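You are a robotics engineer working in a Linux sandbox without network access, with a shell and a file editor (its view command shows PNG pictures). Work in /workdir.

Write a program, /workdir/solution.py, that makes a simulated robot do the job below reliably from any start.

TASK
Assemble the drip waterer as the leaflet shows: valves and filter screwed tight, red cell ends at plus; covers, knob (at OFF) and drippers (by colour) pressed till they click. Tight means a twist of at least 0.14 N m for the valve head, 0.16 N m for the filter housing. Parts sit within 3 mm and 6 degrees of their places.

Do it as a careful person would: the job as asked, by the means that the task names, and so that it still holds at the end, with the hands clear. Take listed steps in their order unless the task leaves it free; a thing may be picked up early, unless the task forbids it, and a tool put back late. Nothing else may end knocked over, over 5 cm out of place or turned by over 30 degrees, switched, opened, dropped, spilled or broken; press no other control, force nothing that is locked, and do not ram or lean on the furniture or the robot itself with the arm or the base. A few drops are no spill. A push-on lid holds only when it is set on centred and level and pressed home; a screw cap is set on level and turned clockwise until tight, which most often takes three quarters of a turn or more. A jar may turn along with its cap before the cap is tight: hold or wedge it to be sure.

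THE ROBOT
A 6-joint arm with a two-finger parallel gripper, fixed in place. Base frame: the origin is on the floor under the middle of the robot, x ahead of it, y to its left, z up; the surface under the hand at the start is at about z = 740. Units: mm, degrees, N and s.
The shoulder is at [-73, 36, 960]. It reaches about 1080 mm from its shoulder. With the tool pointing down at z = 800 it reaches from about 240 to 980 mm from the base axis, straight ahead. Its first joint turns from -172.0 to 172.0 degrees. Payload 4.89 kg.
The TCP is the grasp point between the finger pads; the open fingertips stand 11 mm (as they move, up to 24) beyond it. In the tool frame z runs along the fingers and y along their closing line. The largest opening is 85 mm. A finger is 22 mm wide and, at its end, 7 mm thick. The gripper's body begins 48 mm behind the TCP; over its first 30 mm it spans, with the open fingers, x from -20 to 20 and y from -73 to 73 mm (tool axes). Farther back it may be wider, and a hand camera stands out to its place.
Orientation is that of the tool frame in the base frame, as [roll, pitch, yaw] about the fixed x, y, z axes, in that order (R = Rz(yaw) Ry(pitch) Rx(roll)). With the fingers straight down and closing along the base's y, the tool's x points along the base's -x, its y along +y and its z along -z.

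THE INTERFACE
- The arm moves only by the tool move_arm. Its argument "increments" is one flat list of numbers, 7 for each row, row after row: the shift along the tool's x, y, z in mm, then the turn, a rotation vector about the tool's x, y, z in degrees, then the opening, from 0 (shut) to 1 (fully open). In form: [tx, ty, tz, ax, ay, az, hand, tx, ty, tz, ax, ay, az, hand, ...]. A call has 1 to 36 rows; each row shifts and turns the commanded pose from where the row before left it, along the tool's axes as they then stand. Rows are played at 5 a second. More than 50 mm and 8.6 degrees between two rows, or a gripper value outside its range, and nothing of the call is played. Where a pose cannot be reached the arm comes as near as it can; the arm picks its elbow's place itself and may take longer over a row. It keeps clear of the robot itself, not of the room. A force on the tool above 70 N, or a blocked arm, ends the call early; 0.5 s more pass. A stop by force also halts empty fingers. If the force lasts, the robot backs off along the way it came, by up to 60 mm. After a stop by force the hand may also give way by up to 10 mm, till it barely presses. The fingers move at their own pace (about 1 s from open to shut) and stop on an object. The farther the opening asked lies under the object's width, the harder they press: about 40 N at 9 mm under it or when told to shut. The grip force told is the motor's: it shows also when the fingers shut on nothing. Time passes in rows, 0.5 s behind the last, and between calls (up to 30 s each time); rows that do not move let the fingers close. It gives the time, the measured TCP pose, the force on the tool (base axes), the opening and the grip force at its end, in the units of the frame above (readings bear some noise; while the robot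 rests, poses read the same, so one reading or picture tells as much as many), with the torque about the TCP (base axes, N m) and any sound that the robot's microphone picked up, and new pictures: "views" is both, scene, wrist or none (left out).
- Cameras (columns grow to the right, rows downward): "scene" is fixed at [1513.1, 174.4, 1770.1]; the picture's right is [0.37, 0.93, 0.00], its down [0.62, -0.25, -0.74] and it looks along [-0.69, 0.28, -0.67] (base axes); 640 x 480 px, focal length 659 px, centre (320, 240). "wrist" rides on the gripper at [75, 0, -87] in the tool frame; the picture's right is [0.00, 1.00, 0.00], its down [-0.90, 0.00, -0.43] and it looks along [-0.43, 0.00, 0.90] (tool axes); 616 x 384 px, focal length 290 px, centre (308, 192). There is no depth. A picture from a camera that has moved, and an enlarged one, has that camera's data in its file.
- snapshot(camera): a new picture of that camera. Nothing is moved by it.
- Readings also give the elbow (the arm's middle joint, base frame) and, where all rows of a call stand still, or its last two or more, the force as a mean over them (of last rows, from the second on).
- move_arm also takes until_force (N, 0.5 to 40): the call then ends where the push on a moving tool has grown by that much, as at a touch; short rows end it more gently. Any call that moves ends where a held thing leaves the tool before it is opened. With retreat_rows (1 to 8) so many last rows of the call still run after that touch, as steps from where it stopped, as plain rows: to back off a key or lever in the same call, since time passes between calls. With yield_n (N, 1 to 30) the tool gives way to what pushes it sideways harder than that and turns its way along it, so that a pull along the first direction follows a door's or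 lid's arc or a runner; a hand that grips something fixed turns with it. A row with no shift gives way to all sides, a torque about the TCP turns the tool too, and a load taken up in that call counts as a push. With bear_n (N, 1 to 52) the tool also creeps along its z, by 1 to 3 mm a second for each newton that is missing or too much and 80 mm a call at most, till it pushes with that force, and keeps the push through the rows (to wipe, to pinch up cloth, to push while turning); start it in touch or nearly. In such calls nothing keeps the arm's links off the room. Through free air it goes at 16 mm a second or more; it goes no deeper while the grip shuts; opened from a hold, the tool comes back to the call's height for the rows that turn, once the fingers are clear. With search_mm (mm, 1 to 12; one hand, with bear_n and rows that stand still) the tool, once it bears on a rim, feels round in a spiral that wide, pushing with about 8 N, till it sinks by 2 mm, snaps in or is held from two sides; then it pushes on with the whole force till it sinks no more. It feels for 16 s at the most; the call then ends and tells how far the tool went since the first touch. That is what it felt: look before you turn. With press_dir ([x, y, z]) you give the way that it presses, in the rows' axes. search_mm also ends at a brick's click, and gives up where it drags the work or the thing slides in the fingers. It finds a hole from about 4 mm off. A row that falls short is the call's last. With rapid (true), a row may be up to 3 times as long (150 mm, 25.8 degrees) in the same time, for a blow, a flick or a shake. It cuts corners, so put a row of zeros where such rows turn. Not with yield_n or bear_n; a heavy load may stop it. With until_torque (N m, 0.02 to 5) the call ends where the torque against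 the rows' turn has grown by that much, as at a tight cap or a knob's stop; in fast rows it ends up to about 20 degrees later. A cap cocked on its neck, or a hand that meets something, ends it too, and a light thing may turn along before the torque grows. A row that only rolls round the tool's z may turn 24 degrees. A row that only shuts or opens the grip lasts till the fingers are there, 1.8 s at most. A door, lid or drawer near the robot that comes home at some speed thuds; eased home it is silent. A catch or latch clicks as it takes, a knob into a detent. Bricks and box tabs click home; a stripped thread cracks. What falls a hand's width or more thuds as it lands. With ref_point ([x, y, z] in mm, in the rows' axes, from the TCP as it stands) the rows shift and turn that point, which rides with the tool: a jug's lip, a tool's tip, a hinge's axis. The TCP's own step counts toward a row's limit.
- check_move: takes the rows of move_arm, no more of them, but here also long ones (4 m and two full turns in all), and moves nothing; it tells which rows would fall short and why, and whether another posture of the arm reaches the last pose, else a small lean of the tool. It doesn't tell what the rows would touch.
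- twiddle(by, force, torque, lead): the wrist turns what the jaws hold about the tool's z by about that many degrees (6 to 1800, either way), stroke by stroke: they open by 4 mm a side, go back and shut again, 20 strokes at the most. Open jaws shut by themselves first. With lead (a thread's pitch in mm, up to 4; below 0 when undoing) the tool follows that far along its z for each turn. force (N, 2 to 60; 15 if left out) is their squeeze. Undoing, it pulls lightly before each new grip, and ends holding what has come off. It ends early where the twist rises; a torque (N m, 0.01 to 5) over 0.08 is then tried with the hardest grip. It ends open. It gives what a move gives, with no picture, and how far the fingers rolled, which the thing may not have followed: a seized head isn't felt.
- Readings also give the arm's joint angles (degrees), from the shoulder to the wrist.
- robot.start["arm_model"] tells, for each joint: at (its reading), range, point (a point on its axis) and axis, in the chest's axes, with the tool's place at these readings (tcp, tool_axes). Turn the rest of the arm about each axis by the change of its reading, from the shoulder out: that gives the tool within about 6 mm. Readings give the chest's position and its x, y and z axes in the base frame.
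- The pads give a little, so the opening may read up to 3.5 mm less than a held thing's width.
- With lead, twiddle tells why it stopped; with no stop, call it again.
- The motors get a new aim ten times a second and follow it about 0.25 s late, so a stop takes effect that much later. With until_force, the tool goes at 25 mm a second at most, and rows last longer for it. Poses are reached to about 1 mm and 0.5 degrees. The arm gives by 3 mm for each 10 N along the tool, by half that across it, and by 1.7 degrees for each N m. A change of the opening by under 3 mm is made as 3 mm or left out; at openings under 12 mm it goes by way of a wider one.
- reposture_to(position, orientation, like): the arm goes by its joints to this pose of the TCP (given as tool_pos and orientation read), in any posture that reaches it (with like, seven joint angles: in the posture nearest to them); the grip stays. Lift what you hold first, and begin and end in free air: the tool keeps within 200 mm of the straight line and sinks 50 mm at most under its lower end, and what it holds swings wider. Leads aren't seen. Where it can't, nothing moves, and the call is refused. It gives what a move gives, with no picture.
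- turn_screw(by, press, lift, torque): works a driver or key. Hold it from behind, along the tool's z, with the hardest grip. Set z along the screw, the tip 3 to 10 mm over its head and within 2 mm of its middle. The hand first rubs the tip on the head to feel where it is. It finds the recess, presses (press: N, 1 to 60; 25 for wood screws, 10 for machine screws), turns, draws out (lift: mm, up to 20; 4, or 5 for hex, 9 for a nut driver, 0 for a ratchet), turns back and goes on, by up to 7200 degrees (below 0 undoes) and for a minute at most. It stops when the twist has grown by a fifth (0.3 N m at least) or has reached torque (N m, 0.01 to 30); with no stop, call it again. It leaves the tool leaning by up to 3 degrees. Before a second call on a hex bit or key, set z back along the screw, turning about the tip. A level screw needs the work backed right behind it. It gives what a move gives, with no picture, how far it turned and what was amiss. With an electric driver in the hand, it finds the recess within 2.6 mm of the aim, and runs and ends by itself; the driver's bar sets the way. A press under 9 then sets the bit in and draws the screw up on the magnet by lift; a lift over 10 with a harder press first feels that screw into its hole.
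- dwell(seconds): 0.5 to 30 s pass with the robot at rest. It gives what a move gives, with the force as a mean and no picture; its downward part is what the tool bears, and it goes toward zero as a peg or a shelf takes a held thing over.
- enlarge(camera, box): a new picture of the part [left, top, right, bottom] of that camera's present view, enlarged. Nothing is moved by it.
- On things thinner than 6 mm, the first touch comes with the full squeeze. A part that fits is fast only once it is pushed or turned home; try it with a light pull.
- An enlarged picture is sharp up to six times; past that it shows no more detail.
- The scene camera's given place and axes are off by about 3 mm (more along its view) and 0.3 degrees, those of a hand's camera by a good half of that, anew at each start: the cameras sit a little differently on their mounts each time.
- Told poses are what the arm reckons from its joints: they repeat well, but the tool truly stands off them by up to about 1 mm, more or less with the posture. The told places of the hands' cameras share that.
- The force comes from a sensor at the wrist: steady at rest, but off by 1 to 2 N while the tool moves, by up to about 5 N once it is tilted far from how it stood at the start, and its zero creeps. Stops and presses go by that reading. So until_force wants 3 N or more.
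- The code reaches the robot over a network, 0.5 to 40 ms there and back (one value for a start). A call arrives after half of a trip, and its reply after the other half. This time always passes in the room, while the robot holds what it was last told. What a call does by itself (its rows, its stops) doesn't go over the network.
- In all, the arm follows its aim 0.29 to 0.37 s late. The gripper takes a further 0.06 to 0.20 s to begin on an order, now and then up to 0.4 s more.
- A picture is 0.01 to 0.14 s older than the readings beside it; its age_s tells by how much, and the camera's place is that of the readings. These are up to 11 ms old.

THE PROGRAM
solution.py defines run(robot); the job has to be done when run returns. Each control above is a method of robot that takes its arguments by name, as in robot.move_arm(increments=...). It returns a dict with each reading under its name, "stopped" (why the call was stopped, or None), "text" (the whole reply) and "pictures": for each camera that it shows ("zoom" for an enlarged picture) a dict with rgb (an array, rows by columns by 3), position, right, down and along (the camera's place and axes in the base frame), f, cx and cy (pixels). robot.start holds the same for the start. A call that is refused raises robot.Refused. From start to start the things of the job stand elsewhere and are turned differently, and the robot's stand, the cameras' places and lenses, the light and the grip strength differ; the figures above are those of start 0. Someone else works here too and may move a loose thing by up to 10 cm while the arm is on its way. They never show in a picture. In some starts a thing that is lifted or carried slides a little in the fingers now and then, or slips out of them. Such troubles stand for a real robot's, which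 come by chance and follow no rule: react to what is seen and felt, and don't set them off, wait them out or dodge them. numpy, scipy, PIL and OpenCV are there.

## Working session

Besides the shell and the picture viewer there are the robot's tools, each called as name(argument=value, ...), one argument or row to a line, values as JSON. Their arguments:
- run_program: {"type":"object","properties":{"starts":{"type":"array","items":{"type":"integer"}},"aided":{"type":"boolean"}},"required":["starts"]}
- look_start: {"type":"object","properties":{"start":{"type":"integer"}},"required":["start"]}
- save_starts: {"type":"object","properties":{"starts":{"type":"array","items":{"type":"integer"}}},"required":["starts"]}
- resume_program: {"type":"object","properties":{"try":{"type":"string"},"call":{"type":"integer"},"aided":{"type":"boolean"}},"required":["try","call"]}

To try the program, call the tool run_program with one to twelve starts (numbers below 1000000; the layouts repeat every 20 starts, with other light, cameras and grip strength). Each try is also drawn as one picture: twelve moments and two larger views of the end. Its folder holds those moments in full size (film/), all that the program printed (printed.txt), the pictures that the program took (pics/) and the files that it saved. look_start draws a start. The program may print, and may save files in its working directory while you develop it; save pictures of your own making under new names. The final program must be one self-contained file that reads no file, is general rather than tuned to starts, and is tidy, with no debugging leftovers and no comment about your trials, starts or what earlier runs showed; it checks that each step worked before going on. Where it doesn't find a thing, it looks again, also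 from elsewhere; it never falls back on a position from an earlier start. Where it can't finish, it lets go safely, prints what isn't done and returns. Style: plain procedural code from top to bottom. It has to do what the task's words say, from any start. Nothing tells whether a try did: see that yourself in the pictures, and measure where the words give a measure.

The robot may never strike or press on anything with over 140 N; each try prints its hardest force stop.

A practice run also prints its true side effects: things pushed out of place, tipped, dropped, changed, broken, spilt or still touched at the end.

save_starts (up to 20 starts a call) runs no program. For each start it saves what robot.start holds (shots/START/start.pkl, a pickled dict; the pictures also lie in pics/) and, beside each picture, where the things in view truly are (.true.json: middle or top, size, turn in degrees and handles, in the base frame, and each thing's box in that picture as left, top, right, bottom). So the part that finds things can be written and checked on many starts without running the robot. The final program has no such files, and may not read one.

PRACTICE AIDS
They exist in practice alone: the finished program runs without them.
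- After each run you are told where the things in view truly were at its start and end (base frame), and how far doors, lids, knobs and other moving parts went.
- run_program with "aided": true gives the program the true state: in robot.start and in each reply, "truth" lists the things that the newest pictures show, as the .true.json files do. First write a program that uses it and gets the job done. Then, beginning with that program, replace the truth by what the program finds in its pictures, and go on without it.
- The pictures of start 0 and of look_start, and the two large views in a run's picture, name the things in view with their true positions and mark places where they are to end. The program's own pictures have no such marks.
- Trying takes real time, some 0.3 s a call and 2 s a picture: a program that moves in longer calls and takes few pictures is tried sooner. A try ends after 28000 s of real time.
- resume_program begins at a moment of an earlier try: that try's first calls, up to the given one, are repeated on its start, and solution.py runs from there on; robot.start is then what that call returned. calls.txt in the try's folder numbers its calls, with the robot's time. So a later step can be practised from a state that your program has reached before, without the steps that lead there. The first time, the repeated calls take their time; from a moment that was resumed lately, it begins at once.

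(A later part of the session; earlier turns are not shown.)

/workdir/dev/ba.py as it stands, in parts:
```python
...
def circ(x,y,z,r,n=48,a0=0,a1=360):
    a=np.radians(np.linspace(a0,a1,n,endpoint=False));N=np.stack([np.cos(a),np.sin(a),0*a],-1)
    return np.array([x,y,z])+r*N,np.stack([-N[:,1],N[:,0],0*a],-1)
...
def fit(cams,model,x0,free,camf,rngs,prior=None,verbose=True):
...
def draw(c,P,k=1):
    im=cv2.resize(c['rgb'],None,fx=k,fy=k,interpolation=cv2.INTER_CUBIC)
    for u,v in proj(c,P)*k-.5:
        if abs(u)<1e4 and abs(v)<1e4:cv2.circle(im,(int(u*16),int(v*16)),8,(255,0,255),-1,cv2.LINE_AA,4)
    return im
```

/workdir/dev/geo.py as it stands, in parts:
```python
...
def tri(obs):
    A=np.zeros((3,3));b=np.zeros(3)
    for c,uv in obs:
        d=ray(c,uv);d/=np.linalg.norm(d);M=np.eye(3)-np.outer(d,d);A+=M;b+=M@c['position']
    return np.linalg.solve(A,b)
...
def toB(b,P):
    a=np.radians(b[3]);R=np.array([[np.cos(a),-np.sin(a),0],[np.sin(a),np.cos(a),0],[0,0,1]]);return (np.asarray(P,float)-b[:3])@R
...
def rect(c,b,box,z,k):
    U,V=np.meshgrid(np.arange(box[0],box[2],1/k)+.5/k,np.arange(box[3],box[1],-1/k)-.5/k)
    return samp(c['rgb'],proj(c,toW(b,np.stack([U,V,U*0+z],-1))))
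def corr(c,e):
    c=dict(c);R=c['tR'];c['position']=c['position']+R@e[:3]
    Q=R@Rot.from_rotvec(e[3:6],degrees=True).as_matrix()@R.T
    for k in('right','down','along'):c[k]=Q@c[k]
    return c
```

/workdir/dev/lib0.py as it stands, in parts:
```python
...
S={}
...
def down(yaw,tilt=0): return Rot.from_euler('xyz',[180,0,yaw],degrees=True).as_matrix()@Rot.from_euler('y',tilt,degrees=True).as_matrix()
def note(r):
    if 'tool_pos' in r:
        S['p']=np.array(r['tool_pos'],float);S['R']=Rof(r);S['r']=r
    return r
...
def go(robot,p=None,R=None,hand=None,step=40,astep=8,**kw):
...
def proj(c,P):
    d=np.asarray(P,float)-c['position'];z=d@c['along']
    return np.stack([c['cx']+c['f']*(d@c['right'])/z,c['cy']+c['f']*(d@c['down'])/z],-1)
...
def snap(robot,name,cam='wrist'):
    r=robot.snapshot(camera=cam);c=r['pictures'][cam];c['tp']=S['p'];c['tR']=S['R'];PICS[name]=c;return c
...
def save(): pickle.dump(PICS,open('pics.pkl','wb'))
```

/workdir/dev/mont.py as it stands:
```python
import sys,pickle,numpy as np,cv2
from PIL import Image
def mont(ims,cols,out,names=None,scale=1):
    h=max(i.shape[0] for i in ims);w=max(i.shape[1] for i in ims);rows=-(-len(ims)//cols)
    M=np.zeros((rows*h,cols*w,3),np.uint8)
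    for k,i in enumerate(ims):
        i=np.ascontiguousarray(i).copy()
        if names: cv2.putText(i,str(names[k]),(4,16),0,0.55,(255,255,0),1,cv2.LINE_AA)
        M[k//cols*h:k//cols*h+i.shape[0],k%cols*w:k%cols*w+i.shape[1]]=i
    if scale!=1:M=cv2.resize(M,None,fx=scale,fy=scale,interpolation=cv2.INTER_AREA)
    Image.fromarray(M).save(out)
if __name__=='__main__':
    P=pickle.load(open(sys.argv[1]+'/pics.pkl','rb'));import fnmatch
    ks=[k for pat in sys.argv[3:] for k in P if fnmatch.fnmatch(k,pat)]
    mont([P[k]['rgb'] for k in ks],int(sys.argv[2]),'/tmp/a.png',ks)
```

View /tmp/a.png

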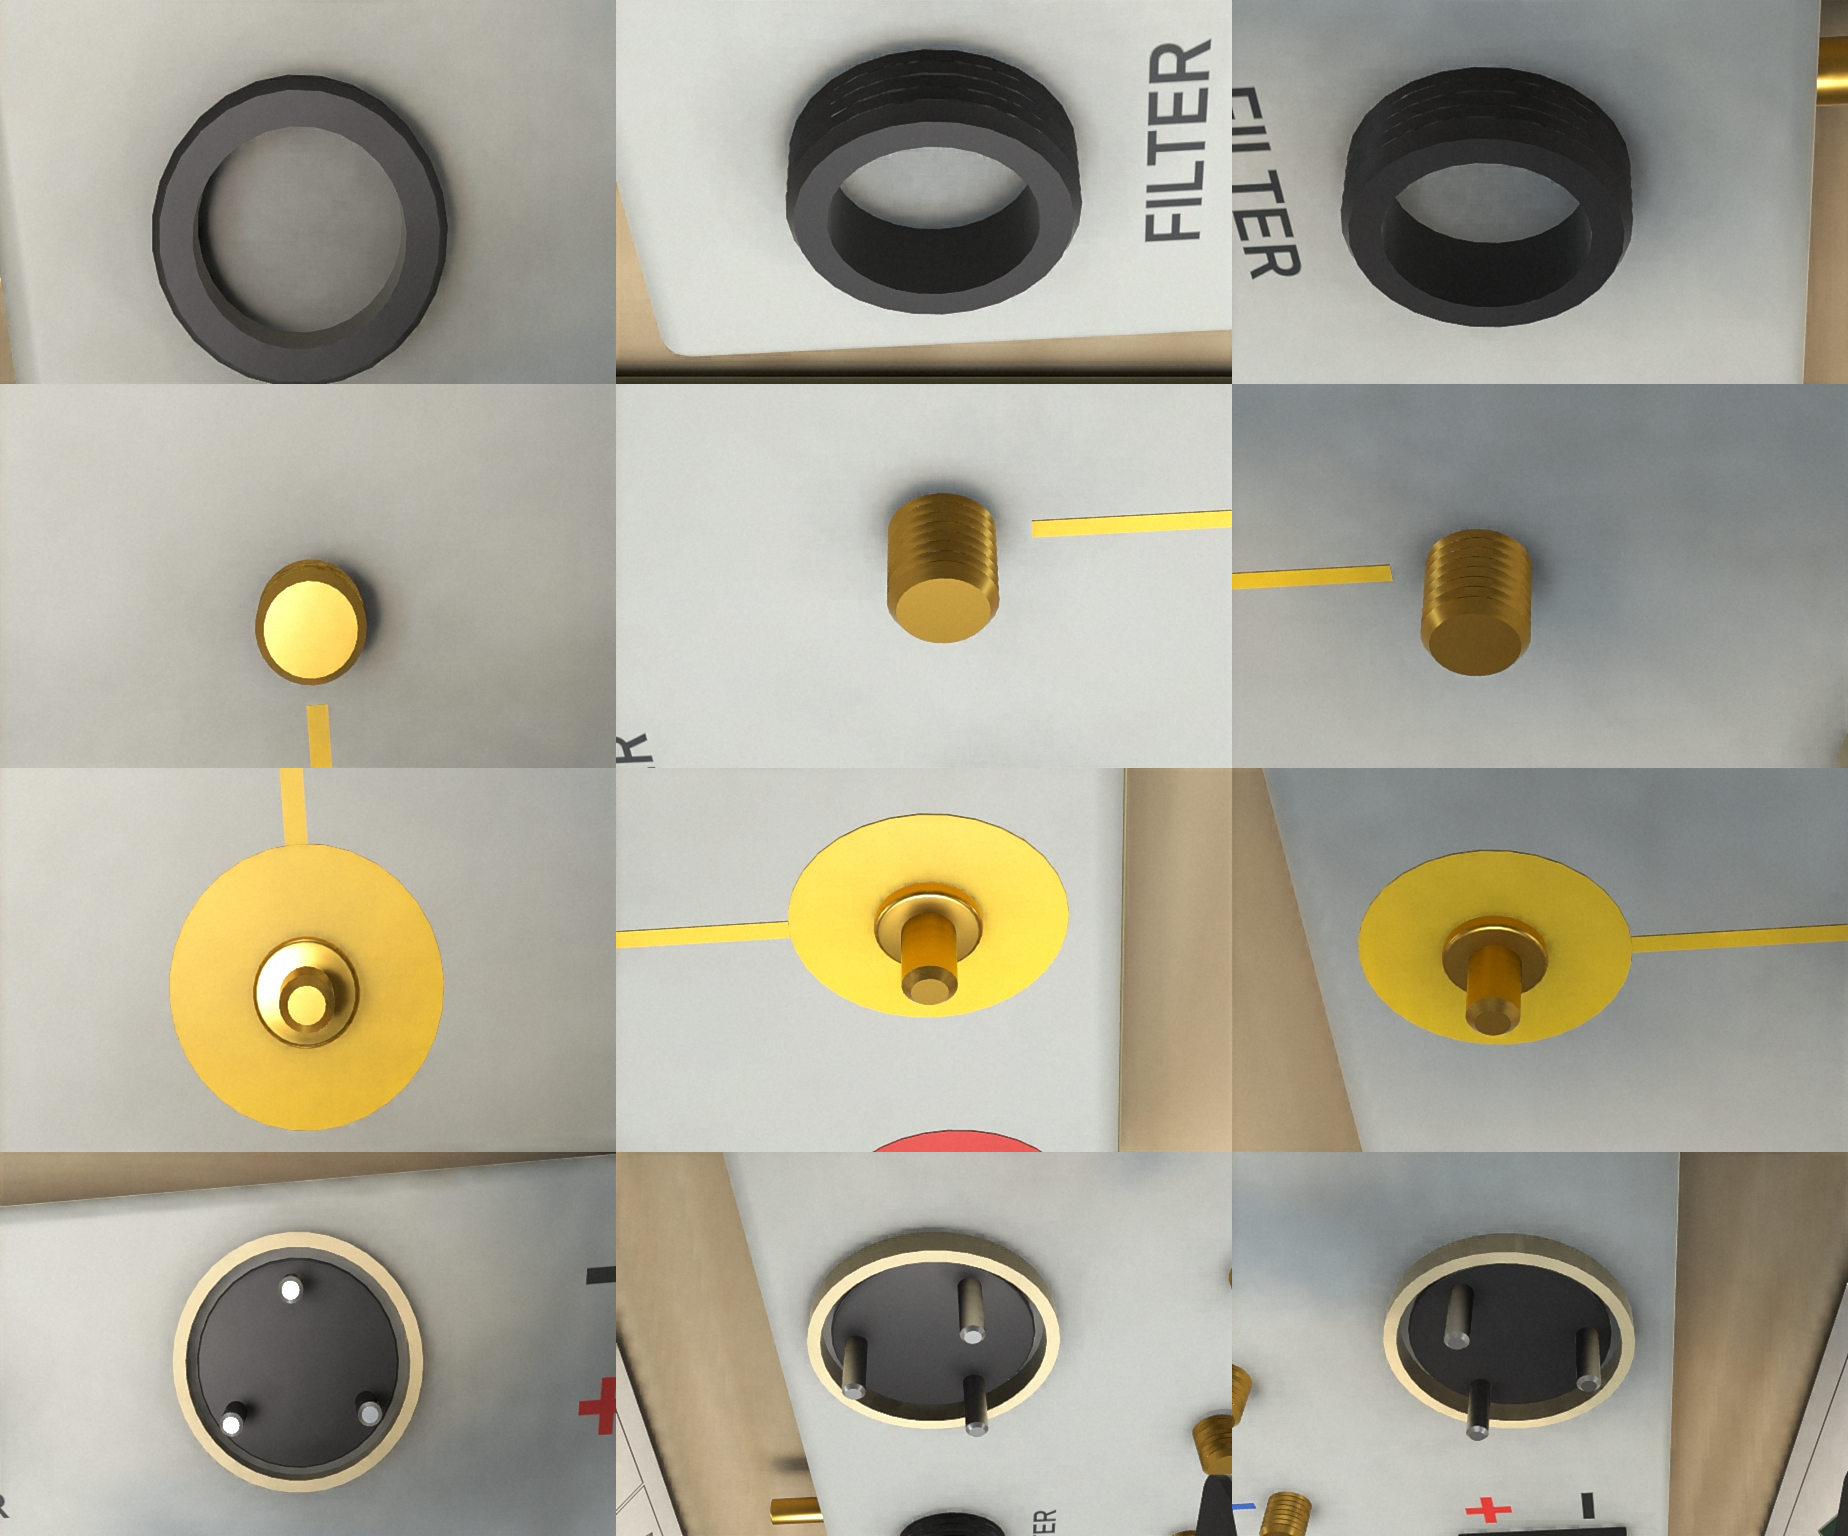

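```bash
cd /workdir; cat > dev/meas.py <<'E'
import sys;sys.path.insert(0,'/workdir/dev')
from ba import *
P=pickle.load(open('/workdir/runs/004_start12/pics.pkl','rb'));del P['scene']
P.update(pickle.load(open('/workdir/runs/005_start12/pics.pkl','rb')))
x=pickle.load(open('/tmp/x.pkl','rb'));xv=pickle.load(open('/tmp/xv.pkl','rb'))
e=np.array([x[f'e{i}'] for i in range(6)])
C={}
for k in P:
    c=corr(P[k],e);y=xv.get(k) or xv.get(k+'0') or xv.get(k.split('_')[0]) or x
    b=np.array([y['bx'],y['by'],y['bz'],y['yaw']])
    c['position']=toB(b,c['position'])
    for n in('right','down','along'):c[n]=toB(b*[0,0,0,1],c[n])
    C[k]=c
def T(name,*obs):
    o=[(C[k],(u%616,v%384)) for k,u,v in obs];p=tri(o)
    print(name,p.round(2),[np.linalg.norm(proj(c,p)-uv).round(1) for c,uv in o]);return p
def circles(keys,x0,spec,free,rngs=(1,.6,.4,.4)):
    def model(x,k):
        L=[]
        a=np.degrees(np.arctan2(*(C[k]['position'][:2]-[x['x'],x['y']])[::-1]))
        for r,z,arc in spec:
            L.append(circ(x['x'],x['y'],x[z],x[r],60,*{'all':(0,360),'near':(a-75,a+75),'far':(a+105,a+255)}[arc]))
        return np.vstack([l[0] for l in L]),np.vstack([l[1] for l in L])
    y=fit({k:C[k] for k in keys},model,x0,free,lambda k,x:C[k],rngs,verbose=False)
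    print(keys[0],{k:round(float(v),2) for k,v in y.items()})
    return [draw(C[k],model(y,k)[0]) for k in keys]
E
cat > /tmp/t.py <<'E'
import sys;sys.path.insert(0,'/workdir/dev')
from meas import *
T('filter top',('filter_a',300,237),('filter_b',934,219),('filter_c',1487,234))
T('stud top',('stud_a',311,629),('stud_b',943,610),('stud_c',1475,644))
T('nip top',('nip_a',306.5,1005),('nip_b',930,992),('nip_c',1493,1023))
T('nip disc',('nip_a',306.5,987),('nip_b',929,915),('nip_c',1496,947))
T('pin back',('pump_a',290.5,1290),('pump_b',853,1392),('pump_c',1589,1385))
T('pin left',('pump_a',231,1425),('pump_b',977,1431),('pump_c',1457,1341))
T('pin right',('pump_a',370.5,1414),('pump_b',973,1336),('pump_c',1477,1434))
T('knob top',('w4_knob',963,619),('w6_knob',243,947),('w8_knob',1498,1016))
T('knob disc',('w4_knob',947,607),('w6_knob',255,924),('w8_knob',1494,990))
ims=[]
ims+=circles(['filter_b','filter_c','filter_a'],dict(x=-113,y=55,z=12,r=15,ri=11,z0=0,r0=16),[('r','z','all'),('ri','z','all'),('r0','z0','near')],['x','y','z','r','ri','r0'],(1.5,1,.6,.4))[:1]
ims+=circles(['stud_b','stud_c','stud_a'],dict(x=-65,y=-14,z=12,r=5,z0=0,r0=6),[('r','z','all'),('r0','z0','near')],['x','y','z','r','r0'])[:1]
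ims+=circles(['pump_b','pump_c','pump_a'],dict(x=-24,y=55,z=5.6,r=27.4,ri=24.4,z0=0,r0=27.4,z1=1,r1=22),[('r','z','all'),('ri','z','all'),('r0','z0','near'),('r1','z1','far')],['x','y','z','r','ri','r0','z1','r1'])[:1]
ims+=[rect(C[k],np.zeros(4),[55,20,135,90],z,6) for k,z in(('holder_a',0),('holder_a',16),('w4_cell',16))]
mont(ims,3,'/tmp/a.png')
E
python3 /tmp/t.py; python3 -c "
import sys;sys.path.insert(0,'dev')
from mont import *
P=pickle.load(open('runs/005_start12/pics.pkl','rb'))
mont([P[k]['rgb'] for k in('holder_a','holder_b','holder_c')],3,'/tmp/b.png')"
```

```text
filter top [-112.03   55.13    8.74] [np.float64(3.4), np.float64(2.2), np.float64(1.6)]
stud top [-65.06 -13.92  11.49] [np.float64(0.7), np.float64(0.5), np.float64(0.3)]
nip top [-64.93 -65.96  10.75] [np.float64(1.2), np.float64(1.5), np.float64(0.5)]
nip disc [-64.86 -65.89  -1.02] [np.float64(3.5), np.float64(2.7), np.float64(1.0)]
pin back [-24.07  72.16  17.15] [np.float64(0.3), np.float64(0.4), np.float64(0.5)]
pin left [-38.94  46.62  17.17] [np.float64(0.5), np.float64(0.3), np.float64(0.4)]
pin right [-9.38 46.61 17.18] [np.float64(1.1), np.float64(0.5), np.float64(0.7)]
knob top [104.08 -44.08   9.09] [np.float64(1.7), np.float64(0.7), np.float64(0.8)]
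knob disc [104.27 -43.92   0.27] [np.float64(1.1), np.float64(0.7), np.float64(1.3)]
filter_b {'x': -112.27, 'y': 54.99, 'z': 13.53, 'r': 15.35, 'ri': 10.43, 'z0': 0.0, 'r0': 16.31}
stud_b {'x': -65.09, 'y': -13.98, 'z': 11.71, 'r': 5.02, 'z0': 0.0, 'r0': 6.06}
pump_b {'x': -24.07, 'y': 55.06, 'z': 5.67, 'r': 27.41, 'ri': 24.57, 'z0': 0.0, 'r0': 27.6, 'z1': 2.43, 'r1': 22.33}
```

View /tmp/a.png

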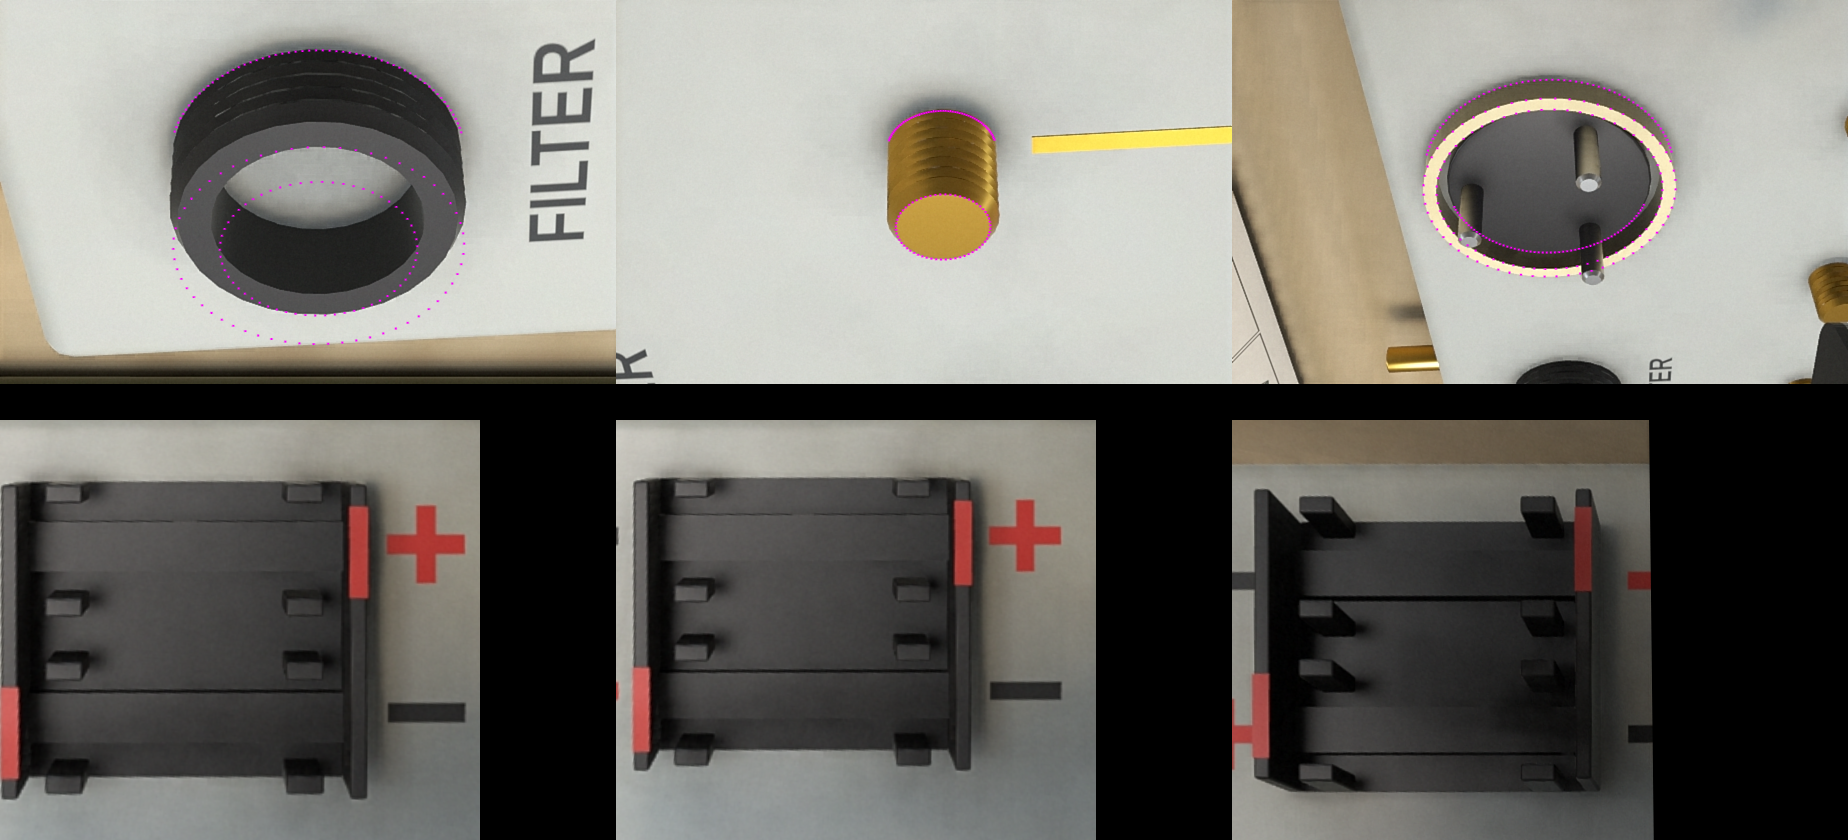

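```bash
cd /workdir; cat > /tmp/t.py <<'E'
import sys;sys.path.insert(0,'/workdir/dev')
from meas import *
ims=[]
circles(['filter_b','filter_c','filter_a'],dict(x=-112,y=55,z=8.8,r=15,ri=11.3,z0=0,r0=16),[('r','z','all'),('ri','z','all'),('r0','z0','near')],['x','y','z','r','ri','r0'],(.6,.4,.4))
p=T('screen',('screen_a',296,214),('screen_b',915,279))
ims+=circles(['screen_b','screen_a'],dict(x=p[0],y=p[1],z=p[2],r=9.5,r1=10.5,z1=p[2]-1,r0=10.5,z0=-26.5),[('r','z','all'),('r1','z1','near'),('r0','z0','near')],['x','y','z','r','r1','z1','z0'])
p=T('valve',('valve_a',905,601),('valve_b',1528,675))
ims+=circles(['valve_b','valve_a'],dict(x=p[0],y=p[1],z=p[2],r=12.5,r0=9.5,z0=-26.5),[('r','z','all'),('r0','z0','near')],['x','y','z','r','r0'])
p=T('drip',('drip_a',278.5,990),('drip_b',908,1042));q=T('drip2',('drip_a',280,977),('drip_b',908.5,980))
ims+=circles(['drip_b','drip_a'],dict(x=p[0],y=p[1],z=p[2],r=1.9,r1=10,z1=q[2],r0=10,z0=-26.5),[('r','z','all'),('r1','z1','far'),('r0','z0','near')],['x','y','z','r','r1','z1','z0'])
p=T('roller',('roller_a',1518,983),('roller_b',272,1397))
ims+=circles(['roller_b','roller_a'],dict(x=p[0],y=p[1],z=p[2],r=7,ri=2.9,r0=7,z0=-26.5),[('r','z','all'),('ri','z','all'),('r0','z0','near')],['x','y','z','r','ri','z0'])
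p=T('knob',('knob_a',397,915),('knob_b',945,1075))
ims+=circles(['knob_b','knob_a'],dict(x=p[0],y=p[1],z=p[2],r=15),[('r','z','far')],['x','y','z','r'],(2,1,.6,.4))
T('knob tip',('knob_a',505,829),('knob_b',1022,1145));T('knob c1',('knob_a',343.5,917.5),('knob_b',951,1050));T('knob c2',('knob_a',392,979.5),('knob_b',894,1082))
p=T('pcover knob',('pcover_a',312,206),('pcover_b',911,277),('pcover_c',1528,260));q=T('pcover top',('pcover_a',311,188),('pcover_b',912,214),('pcover_c',1528,193))
ims+=circles(['pcover_b','pcover_a','pcover_c'],dict(x=p[0],y=p[1],z=p[2]-.5,r=10,r1=30,z1=q[2],r0=30,z0=-26.5,r2=10,z2=q[2]),[('r','z','far'),('r1','z1','all'),('r0','z0','near'),('r2','z2','near')],['x','y','z','r','r1','z1','r0','z2'],(2,1,.6,.4))[:2]
for n,a,b,c in [('bc1',(217,459),(1027,548),(1430,651)),('bc2',(483,461),(1007,701),(1403,465)),('bc3',(462,689),(823,701),(1659,465)),('bc4',(226,689),(798,548),(1631,651))]:
    T(n,('bcover_a',)+a,('bcover_b',)+b,('bcover_c',)+c)
T('housing',('housing_a',1523,210),('housing_b',301,672))
mont(ims,3,'/tmp/a.png',scale=.8)
E
python3 /tmp/t.py | sed 's/np.float64//g'
```

```text
filter_b {'x': -111.86, 'y': 55.01, 'z': 9.02, 'r': 15.01, 'ri': 11.46, 'z0': 0.0, 'r0': 15.98}
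screen [-352.81  115.67   12.69] [(1.9), (1.9)]
screen_b {'x': -352.71, 'y': 115.46, 'z': 13.43, 'r': 9.5, 'r1': 10.72, 'z1': 12.54, 'r0': 10.5, 'z0': -25.88}
valve [-228.1    40.58    2.32] [(3.6), (3.2)]
valve_b {'x': -228.37, 'y': 40.34, 'z': 2.34, 'r': 12.53, 'r0': 9.7, 'z0': -26.5}
drip [-298.13  -19.24   -4.43] [(0.8), (0.6)]
drip2 [-298.12  -19.1   -13.49] [(0.4), (0.6)]
drip_b {'x': -298.11, 'y': -19.31, 'z': -4.29, 'r': 1.91, 'r1': 9.95, 'z1': -13.05, 'r0': 10.0, 'z0': -26.26}
roller [254.09 -19.6  -12.12] [(2.5), (2.4)]
roller_b {'x': 254.1, 'y': -19.53, 'z': -11.99, 'r': 7.03, 'ri': 2.92, 'r0': 7.0, 'z0': -26.18}
knob [ 322.45 -102.77  -12.76] [(3.9), (3.2)]
knob_b {'x': 322.45, 'y': -103.13, 'z': -11.98, 'r': 14.76}
knob tip [333.87 -94.88 -11.26] [(0.8), (0.5)]
knob c1 [ 316.8  -102.07  -11.43] [(0.2), (0.2)]
knob c2 [ 321.5  -108.73  -11.23] [(1.0), (0.6)]
pcover knob [228.01  59.92  10.66] [(2.5), (1.3), (1.5)]
pcover top [228.26  60.37  -7.61] [(6.6), (3.6), (2.5)]
pcover_b {'x': 228.32, 'y': 59.71, 'z': 11.03, 'r': 9.74, 'r1': 29.46, 'z1': -5.87, 'r0': 30.52, 'z0': -26.5, 'r2': 10.0, 'z2': -0.87}
bc1 [300.98  81.43  -3.55] [(1.9), (1.8), (0.5)]
bc2 [363.14  76.37  -3.06] [(1.4), (0.5), (1.0)]
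bc3 [359.14  22.21  -3.21] [(1.9), (2.4), (1.2)]
bc4 [296.59  27.04  -3.64] [(1.5), (1.2), (0.7)]
housing [-287.74  110.87   19.45] [(4.1), (3.6)]
```

View /tmp/a.png

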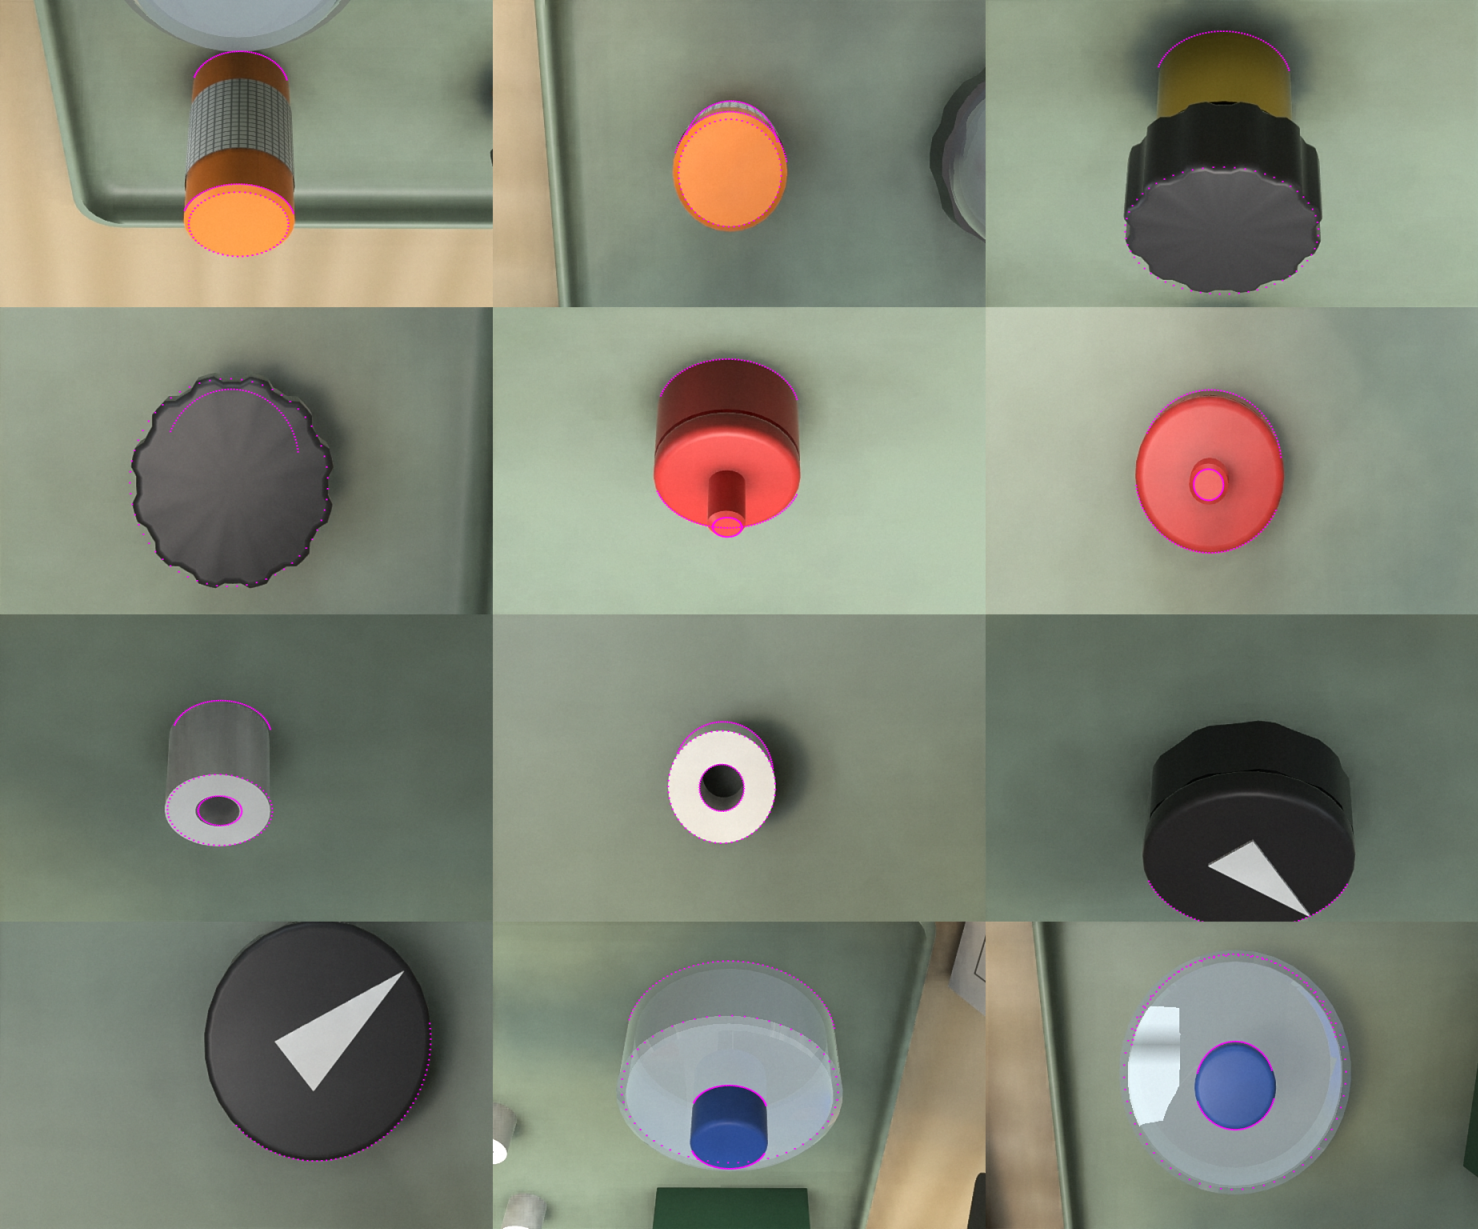

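```bash
cd /workdir; cat dev/lib0.py > solution.py; cat >> solution.py <<'E'
import time
def run(robot):
    note(robot.start)
    b=robot.start['truth'][0];a=np.radians(135)
    def B(u,v,z): return np.array([b['centre'][0]+u*np.cos(a)-v*np.sin(a),b['centre'][1]+u*np.sin(a)+v*np.cos(a),z])
    def pr(t,r): note(r);print(t,r['clock'],r['tool_pos'],r['orientation'],r['contact_force'],r['width'],r['finger_force'],r['stopped'])
    def mv(t,*rows,**k): pr(t,robot.move_arm(increments=[float(x) for r in rows for x in r],**k))
    go(robot,[S['p'][0],S['p'][1],1100])
    go(robot,B(0,-160,1100),down(180));T=B(0,-160,800).round();print(T);pr('go',go(robot,T,down(180)))
    for i in range(3):pr('dwell',robot.dwell(seconds=.5))
    for i in range(3):mv('zero',[0,0,0,0,0,0,1])
    for i in range(6):mv('+.3x',[.3,0,0,0,0,0,1])
    for i in range(6):mv('-.3x',[-.3,0,0,0,0,0,1])
    for i in range(4):mv('+.5y',[0,.5,0,0,0,0,1])
    for i in range(4):mv('-.5y',[0,-.5,0,0,0,0,1])
    for i in range(3):
        mv('up',[0,0,-20,0,0,0,1]);pr('dwell',robot.dwell(seconds=.5));mv('down',[0,0,20,0,0,0,1]);pr('dwell',robot.dwell(seconds=.5))
    for i in range(3):
        mv('x',*[[40,0,0,0,0,0,1]]*2);pr('dwell',robot.dwell(seconds=.5));mv('-x',*[[-40,0,0,0,0,0,1]]*2);pr('dwell',robot.dwell(seconds=.5))
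    for w in (85,60,30,20,14,0):
        h=w/85
        mv(f'w{w}',[0,0,0,0,0,0,h]);c=snap(robot,f'f{w}')
        mv('fast',[0,0,S['p'][2]-770,0,0,0,h])
        mv('touch',*[[0,0,1.5,0,0,0,h]]*20,until_force=5);print(S['r']['text'].split('chest axes')[-1][50:])
        pr('dwell',robot.dwell(seconds=.5))
        mv('zero',[0,0,0,0,0,0,h])
        mv('up',[0,0,-30,0,0,0,h])
    save()
E
```

```text
(no output)
```

run_program(
  starts=[12],
  aided=true,
)

```text
start 12: the program ran to its end; ended at 100 s after 95 calls; force stops 0; side effects: none; picture: runs/006_start12/film.png
truly, at the start (base frame, mm): waterer base middle [624.0, 395.0, 764.0], turned 140.0 degrees; filter screen middle [817.0, 81.0, 764.0], turned 135.0 degrees; pump roller middle [479.0, 542.0, 751.0], turned 135.0 degrees; pump roller middle [443.0, 578.0, 751.0], turned 135.0 degrees; pump roller middle [408.0, 613.0, 751.0], turned 135.0 degrees; waterer cell middle [537.0, 636.0, 751.0], turned 135.0 degrees; waterer cell middle [502.0, 601.0, 751.0], turned 135.0 degrees; valve head middle [771.0, 219.0, 758.0], turned 135.0 degrees; dripper middle [863.0, 219.0, 755.0], turned 135.0 degrees; valve head middle [817.0, 173.0, 758.0], turned 135.0 degrees; dripper middle [859.0, 308.0, 755.0], turned 135.0 degrees; valve head middle [863.0, 127.0, 758.0], turned 135.0 degrees; dripper middle [909.0, 173.0, 755.0], turned 135.0 degrees; valve head middle [725.0, 173.0, 758.0], turned 135.0 degrees; dripper middle [817.0, 265.0, 755.0], turned 135.0 degrees; filter housing middle [771.0, 127.0, 768.0], turned 135.0 degrees
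truly, at the end (base frame, mm): waterer base middle [624.0, 395.0, 764.0], turned 140.0 degrees; filter screen middle [817.0, 81.0, 764.0], turned 135.0 degrees; pump roller middle [479.0, 542.0, 751.0], turned 135.0 degrees; pump roller middle [443.0, 578.0, 751.0], turned 135.0 degrees; pump roller middle [408.0, 613.0, 751.0], turned 135.0 degrees; waterer cell middle [537.0, 636.0, 751.0], turned 135.0 degrees; waterer cell middle [502.0, 601.0, 751.0], turned 135.0 degrees; valve head middle [771.0, 219.0, 758.0], turned 135.0 degrees; dripper middle [863.0, 219.0, 755.0], turned 135.0 degrees; valve head middle [817.0, 173.0, 758.0], turned 135.0 degrees; dripper middle [859.0, 308.0, 755.0], turned 135.0 degrees; valve head middle [863.0, 127.0, 758.0], turned 135.0 degrees; dripper middle [909.0, 173.0, 755.0], turned 135.0 degrees; valve head middle [725.0, 173.0, 758.0], turned 135.0 degrees; dripper middle [817.0, 265.0, 755.0], turned 135.0 degrees; filter housing middle [771.0, 127.0, 768.0], turned 135.0 degrees
79.9] [0.3, 0.0, 0.2] 30.4 0.0 None
up 78.9 [731.6, 500.6, 793.6] [179.6, 0.4, 179.9] [-0.1, -0.1, -0.4] 30.4 0.1 None
w20 80.2 [731.6, 500.6, 793.8] [179.6, 0.4, 179.9] [0.1, -0.1, -0.6] 20.5 0.2 None
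fast 81.1 [731.5, 500.4, 770.0] [179.6, 0.4, 179.9] [0.2, 0.1, 0.1] 20.5 0.0 None
touch 83.3 [731.7, 500.2, 764.6] [179.6, 0.4, 179.9] [0.0, 0.3, 0.5] 20.5 0.1 stopped in row 8: the force on the tool changed by as much as was asked; the commanded pose now lies on the row's line, as far along as the tool got
0]]
stopped in row 8: the force on the tool changed by as much as was asked; the commanded pose now lies on the row's line, as far along as the tool got
dwell 84.3 [731.6, 500.2, 764.6] [179.6, 0.4, 179.9] [0.0, 0.0, 0.0] 20.5 0.0 None
zero 85.2 [731.6, 500.2, 764.6] [179.6, 0.4, 179.9] [0.0, 0.3, 0.0] 20.5 0.1 None
up 86.1 [731.4, 500.4, 794.3] [179.6, 0.4, 179.9] [-0.3, 0.1, -0.9] 20.5 0.1 None
w14 87.4 [731.4, 500.5, 794.4] [179.6, 0.4, 179.9] [-0.1, 0.0, -0.9] 14.3 0.1 None
fast 88.3 [731.5, 500.2, 770.3] [179.6, 0.4, 179.9] [0.3, 0.3, 0.1] 14.3 0.1 None
touch 90.3 [731.6, 500.3, 764.9] [179.6, 0.4, 179.9] [0.3, -0.1, 0.8] 14.3 0.1 stopped in row 7: the force on the tool changed by as much as was asked; the commanded pose now lies on the row's line, as far along as the tool got
0]]
stopped in row 7: the force on the tool changed by as much as was asked; the commanded pose now lies on the row's line, as far along as the tool got
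dwell 91.4 [731.5, 500.4, 764.9] [179.6, 0.4, 179.9] [0.4, -0.1, 0.3] 14.3 0.2 None
zero 92.3 [731.5, 500.4, 764.9] [179.6, 0.4, 179.9] [0.3, 0.0, 0.4] 14.3 0.2 None
up 93.2 [732.2, 500.3, 795.1] [179.7, 0.4, 179.9] [-0.1, 0.2, -0.2] 14.3 0.0 None
w0 94.5 [732.0, 500.2, 795.2] [179.8, 0.3, 179.9] [0.1, 0.1, -0.4] 0.0 29.3 None
fast 95.4 [732.3, 500.2, 769.7] [179.8, 0.3, 179.9] [0.3, 0.0, 0.0] 0.0 29.6 None
touch 97.4 [731.9, 500.2, 764.4] [179.8, 0.3, 179.9] [0.2, 0.3, 0.5] 0.0 29.9 stopped in row 7: the force on the tool changed by as much as was asked; the commanded pose now lies on the row's line, as far along as the tool got
0]]
stopped in row 7: the force on the tool changed by as much as was asked; the commanded pose now lies on the row's line, as far along as the tool got
dwell 98.4 [731.9, 500.2, 764.4] [179.8, 0.3, 179.9] [-0.3, -0.1, -0.2] 0.0 29.3 None
zero 99.3 [731.9, 500.2, 764.4] [179.8, 0.3, 179.9] [-0.2, 0.2, 0.0] 0.0 29.8 None
up 100.2 [731.8, 500.3, 794.2] [179.8, 0.3, 179.9] [0.1, -0.1, -0.6] 0.0 29.6 None
```

```bash
cd /workdir; D=$(ls -d runs/*|tail -1); head -62 $D/printed.txt | cut -c1-110
```

```text
[737. 508. 800.]
go 6.5 [731.4, 499.7, 798.7] [179.6, 0.3, 179.9] [0.0, 0.0, -0.2] 85.2 0.1 None
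dwell 7.5 [731.2, 499.6, 798.7] [179.6, 0.3, 179.9] [0.2, -0.1, 0.3] 85.2 0.0 None
dwell 8.5 [731.2, 499.6, 798.7] [179.6, 0.3, 179.9] [0.0, 0.1, -0.1] 85.2 0.1 None
dwell 9.6 [731.2, 499.6, 798.7] [179.6, 0.3, 179.9] [-0.1, -0.2, 0.3] 85.2 0.1 None
zero 10.5 [731.2, 499.6, 798.7] [179.6, 0.3, 179.9] [-0.1, -0.1, -0.2] 85.2 0.0 None
zero 11.4 [731.2, 499.6, 798.7] [179.6, 0.3, 179.9] [-0.2, 0.2, 0.1] 85.2 0.0 None
zero 12.3 [731.2, 499.6, 798.7] [179.6, 0.3, 179.9] [0.0, 0.0, 0.1] 85.2 0.1 None
+.3x 13.2 [731.2, 499.6, 798.7] [179.6, 0.3, 179.9] [0.1, 0.1, 0.1] 85.2 0.0 None
+.3x 14.1 [731.2, 499.6, 798.7] [179.6, 0.3, 179.9] [0.2, 0.1, 0.0] 85.2 0.0 None
+.3x 15.0 [731.2, 499.6, 798.7] [179.6, 0.3, 179.9] [0.0, 0.0, 0.5] 85.2 0.1 None
+.3x 15.9 [730.5, 500.6, 798.5] [179.6, 0.3, 179.9] [0.0, 0.4, -0.2] 85.2 0.1 None
+.3x 16.8 [730.5, 500.6, 798.5] [179.6, 0.3, 179.9] [-0.4, 0.1, 0.0] 85.2 0.0 None
+.3x 17.7 [729.9, 499.8, 798.6] [179.6, 0.3, 179.9] [0.0, 0.1, 0.1] 85.2 0.1 None
-.3x 18.6 [729.9, 499.9, 798.7] [179.6, 0.3, 179.9] [0.0, 0.1, -0.1] 85.2 0.0 None
-.3x 19.6 [730.5, 500.3, 798.7] [179.6, 0.3, 179.9] [-0.2, 0.2, -0.4] 85.2 0.1 None
-.3x 20.5 [730.5, 500.1, 798.9] [179.6, 0.3, 179.9] [-0.1, -0.1, -0.3] 85.2 0.1 None
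-.3x 21.4 [731.2, 499.6, 798.8] [179.6, 0.3, 179.9] [0.1, -0.1, -0.1] 85.2 0.0 None
-.3x 22.3 [731.2, 499.6, 798.8] [179.6, 0.3, 179.9] [-0.4, 0.0, -0.2] 85.2 0.1 None
-.3x 23.2 [731.8, 500.4, 798.8] [179.6, 0.3, 179.9] [-0.2, 0.3, -0.2] 85.2 0.1 None
+.5y 24.1 [731.9, 500.4, 798.8] [179.6, 0.3, 179.9] [-0.2, 0.6, -0.2] 85.2 0.1 None
+.5y 25.0 [731.9, 500.4, 798.8] [179.6, 0.3, 179.9] [-0.1, 0.2, -0.3] 85.2 0.1 None
+.5y 25.9 [731.7, 501.8, 798.7] [179.6, 0.3, 179.9] [0.0, 0.2, -0.5] 85.2 0.1 None
+.5y 26.8 [731.7, 501.8, 798.6] [179.6, 0.3, 179.9] [-0.1, -0.1, -0.3] 85.2 0.1 None
-.5y 27.7 [731.7, 501.8, 798.6] [179.6, 0.3, 179.9] [-0.1, 0.3, -0.2] 85.2 0.0 None
-.5y 28.6 [732.1, 500.5, 798.8] [179.6, 0.3, 179.9] [-0.1, 0.1, -0.2] 85.2 0.1 None
-.5y 29.5 [732.0, 500.9, 798.6] [179.6, 0.3, 179.9] [0.1, 0.2, -0.1] 85.2 0.1 None
-.5y 30.4 [732.0, 500.0, 798.8] [179.6, 0.4, 179.9] [0.0, 0.4, -0.1] 85.2 0.0 None
up 31.4 [731.6, 500.1, 818.9] [179.6, 0.4, 179.9] [0.0, 0.2, -0.4] 85.2 0.1 None
dwell 32.4 [731.6, 500.0, 818.7] [179.6, 0.3, 179.9] [-0.1, 0.4, -1.0] 85.2 0.1 None
down 33.3 [731.8, 500.3, 798.9] [179.6, 0.3, 179.9] [0.1, 0.1, -0.1] 85.2 0.0 None
dwell 34.3 [731.7, 500.2, 798.9] [179.6, 0.3, 179.9] [0.4, 0.3, 0.5] 85.2 0.2 None
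up 35.2 [731.3, 499.9, 819.1] [179.6, 0.4, 179.9] [-0.1, 0.0, -0.4] 85.2 0.1 None
dwell 36.2 [731.3, 500.0, 819.0] [179.6, 0.3, 179.9] [0.3, 0.3, -0.4] 85.2 0.2 None
down 37.2 [731.8, 500.3, 798.9] [179.6, 0.3, 179.9] [-0.1, -0.1, -0.1] 85.2 0.0 None
dwell 38.2 [731.7, 500.2, 798.9] [179.6, 0.3, 179.9] [0.2, -0.3, 0.1] 85.2 0.0 None
up 39.1 [731.2, 500.3, 819.1] [179.6, 0.4, 179.9] [0.3, 0.2, -0.8] 85.2 0.0 None
dwell 40.1 [731.2, 500.3, 819.0] [179.6, 0.3, 179.9] [0.6, -0.1, -0.7] 85.2 0.0 None
down 41.0 [731.5, 500.2, 799.3] [179.6, 0.3, 179.9] [0.1, 0.3, -0.1] 85.2 0.0 None
dwell 42.1 [731.4, 500.1, 799.0] [179.6, 0.3, 179.9] [-0.1, 0.2, -0.2] 85.2 0.1 None
x 43.2 [652.0, 499.7, 797.8] [179.6, 0.5, 179.9] [0.2, -0.4, -0.5] 85.2 0.1 None
dwell 44.2 [652.3, 499.8, 797.7] [179.6, 0.3, 179.9] [0.3, -0.1, -0.2] 85.2 0.1 None
-x 45.3 [731.7, 499.7, 798.4] [179.6, 0.2, 179.9] [0.0, -0.1, -0.5] 85.2 0.1 None
dwell 46.3 [731.7, 499.7, 798.4] [179.6, 0.3, 179.9] [-0.3, 0.1, -0.6] 85.2 0.0 None
x 47.4 [651.6, 499.6, 798.2] [179.6, 0.5, 179.9] [0.0, -0.2, -0.4] 85.2 0.1 None
dwell 48.5 [651.6, 499.7, 798.4] [179.6, 0.3, 179.9] [0.1, 0.2, 0.0] 85.2 0.0 None
-x 49.6 [731.5, 499.9, 798.9] [179.7, 0.2, 179.9] [-0.1, 0.1, 0.1] 85.2 0.1 None
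dwell 50.6 [731.6, 499.9, 798.9] [179.6, 0.3, 179.9] [0.0, -0.1, 0.0] 85.2 0.0 None
x 51.7 [651.5, 500.0, 798.0] [179.6, 0.5, 179.9] [0.0, -0.1, 0.1] 85.2 0.0 None
dwell 52.7 [651.7, 500.1, 798.1] [179.6, 0.3, 179.9] [0.3, 0.0, 0.0] 85.2 0.1 None
-x 53.9 [731.7, 500.1, 798.9] [179.7, 0.2, 179.9] [-0.1, 0.3, -0.2] 85.2 0.1 None
dwell 54.9 [731.6, 500.1, 798.9] [179.6, 0.3, 179.9] [-0.5, 0.1, -0.1] 85.2 0.2 None
w85 55.8 [731.6, 500.2, 798.9] [179.6, 0.3, 179.9] [-0.2, 0.2, 0.3] 85.2 0.1 None
fast 56.7 [731.9, 500.4, 770.2] [179.6, 0.3, 179.9] [-0.1, -0.3, 0.1] 85.2 0.1 None
touch 60.5 [731.9, 500.6, 751.5] [179.7, 0.3, 179.9] [0.5, 0.5, 0.9] 85.2 0.9 stopped in row 16: the force on 
0]]
stopped in row 16: the force on the tool changed by as much as was asked; the commanded pose now lies on the r
dwell 61.6 [731.9, 500.6, 751.5] [179.7, 0.3, 179.9] [0.4, 0.4, 0.8] 85.2 0.1 None
zero 62.5 [731.9, 500.6, 751.6] [179.7, 0.3, 179.9] [0.2, 0.1, 0.9] 85.2 0.9 None
up 63.4 [731.5, 500.7, 780.6] [179.6, 0.4, 179.9] [-0.3, 0.0, -0.4] 85.2 0.0 None
w60 64.9 [731.5, 500.7, 780.7] [179.6, 0.4, 179.9] [0.3, 0.1, -0.9] 60.5 0.0 None
fast 65.8 [731.9, 500.5, 770.5] [179.6, 0.3, 179.9] [0.0, 0.2, -0.4] 60.5 0.1 None
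```

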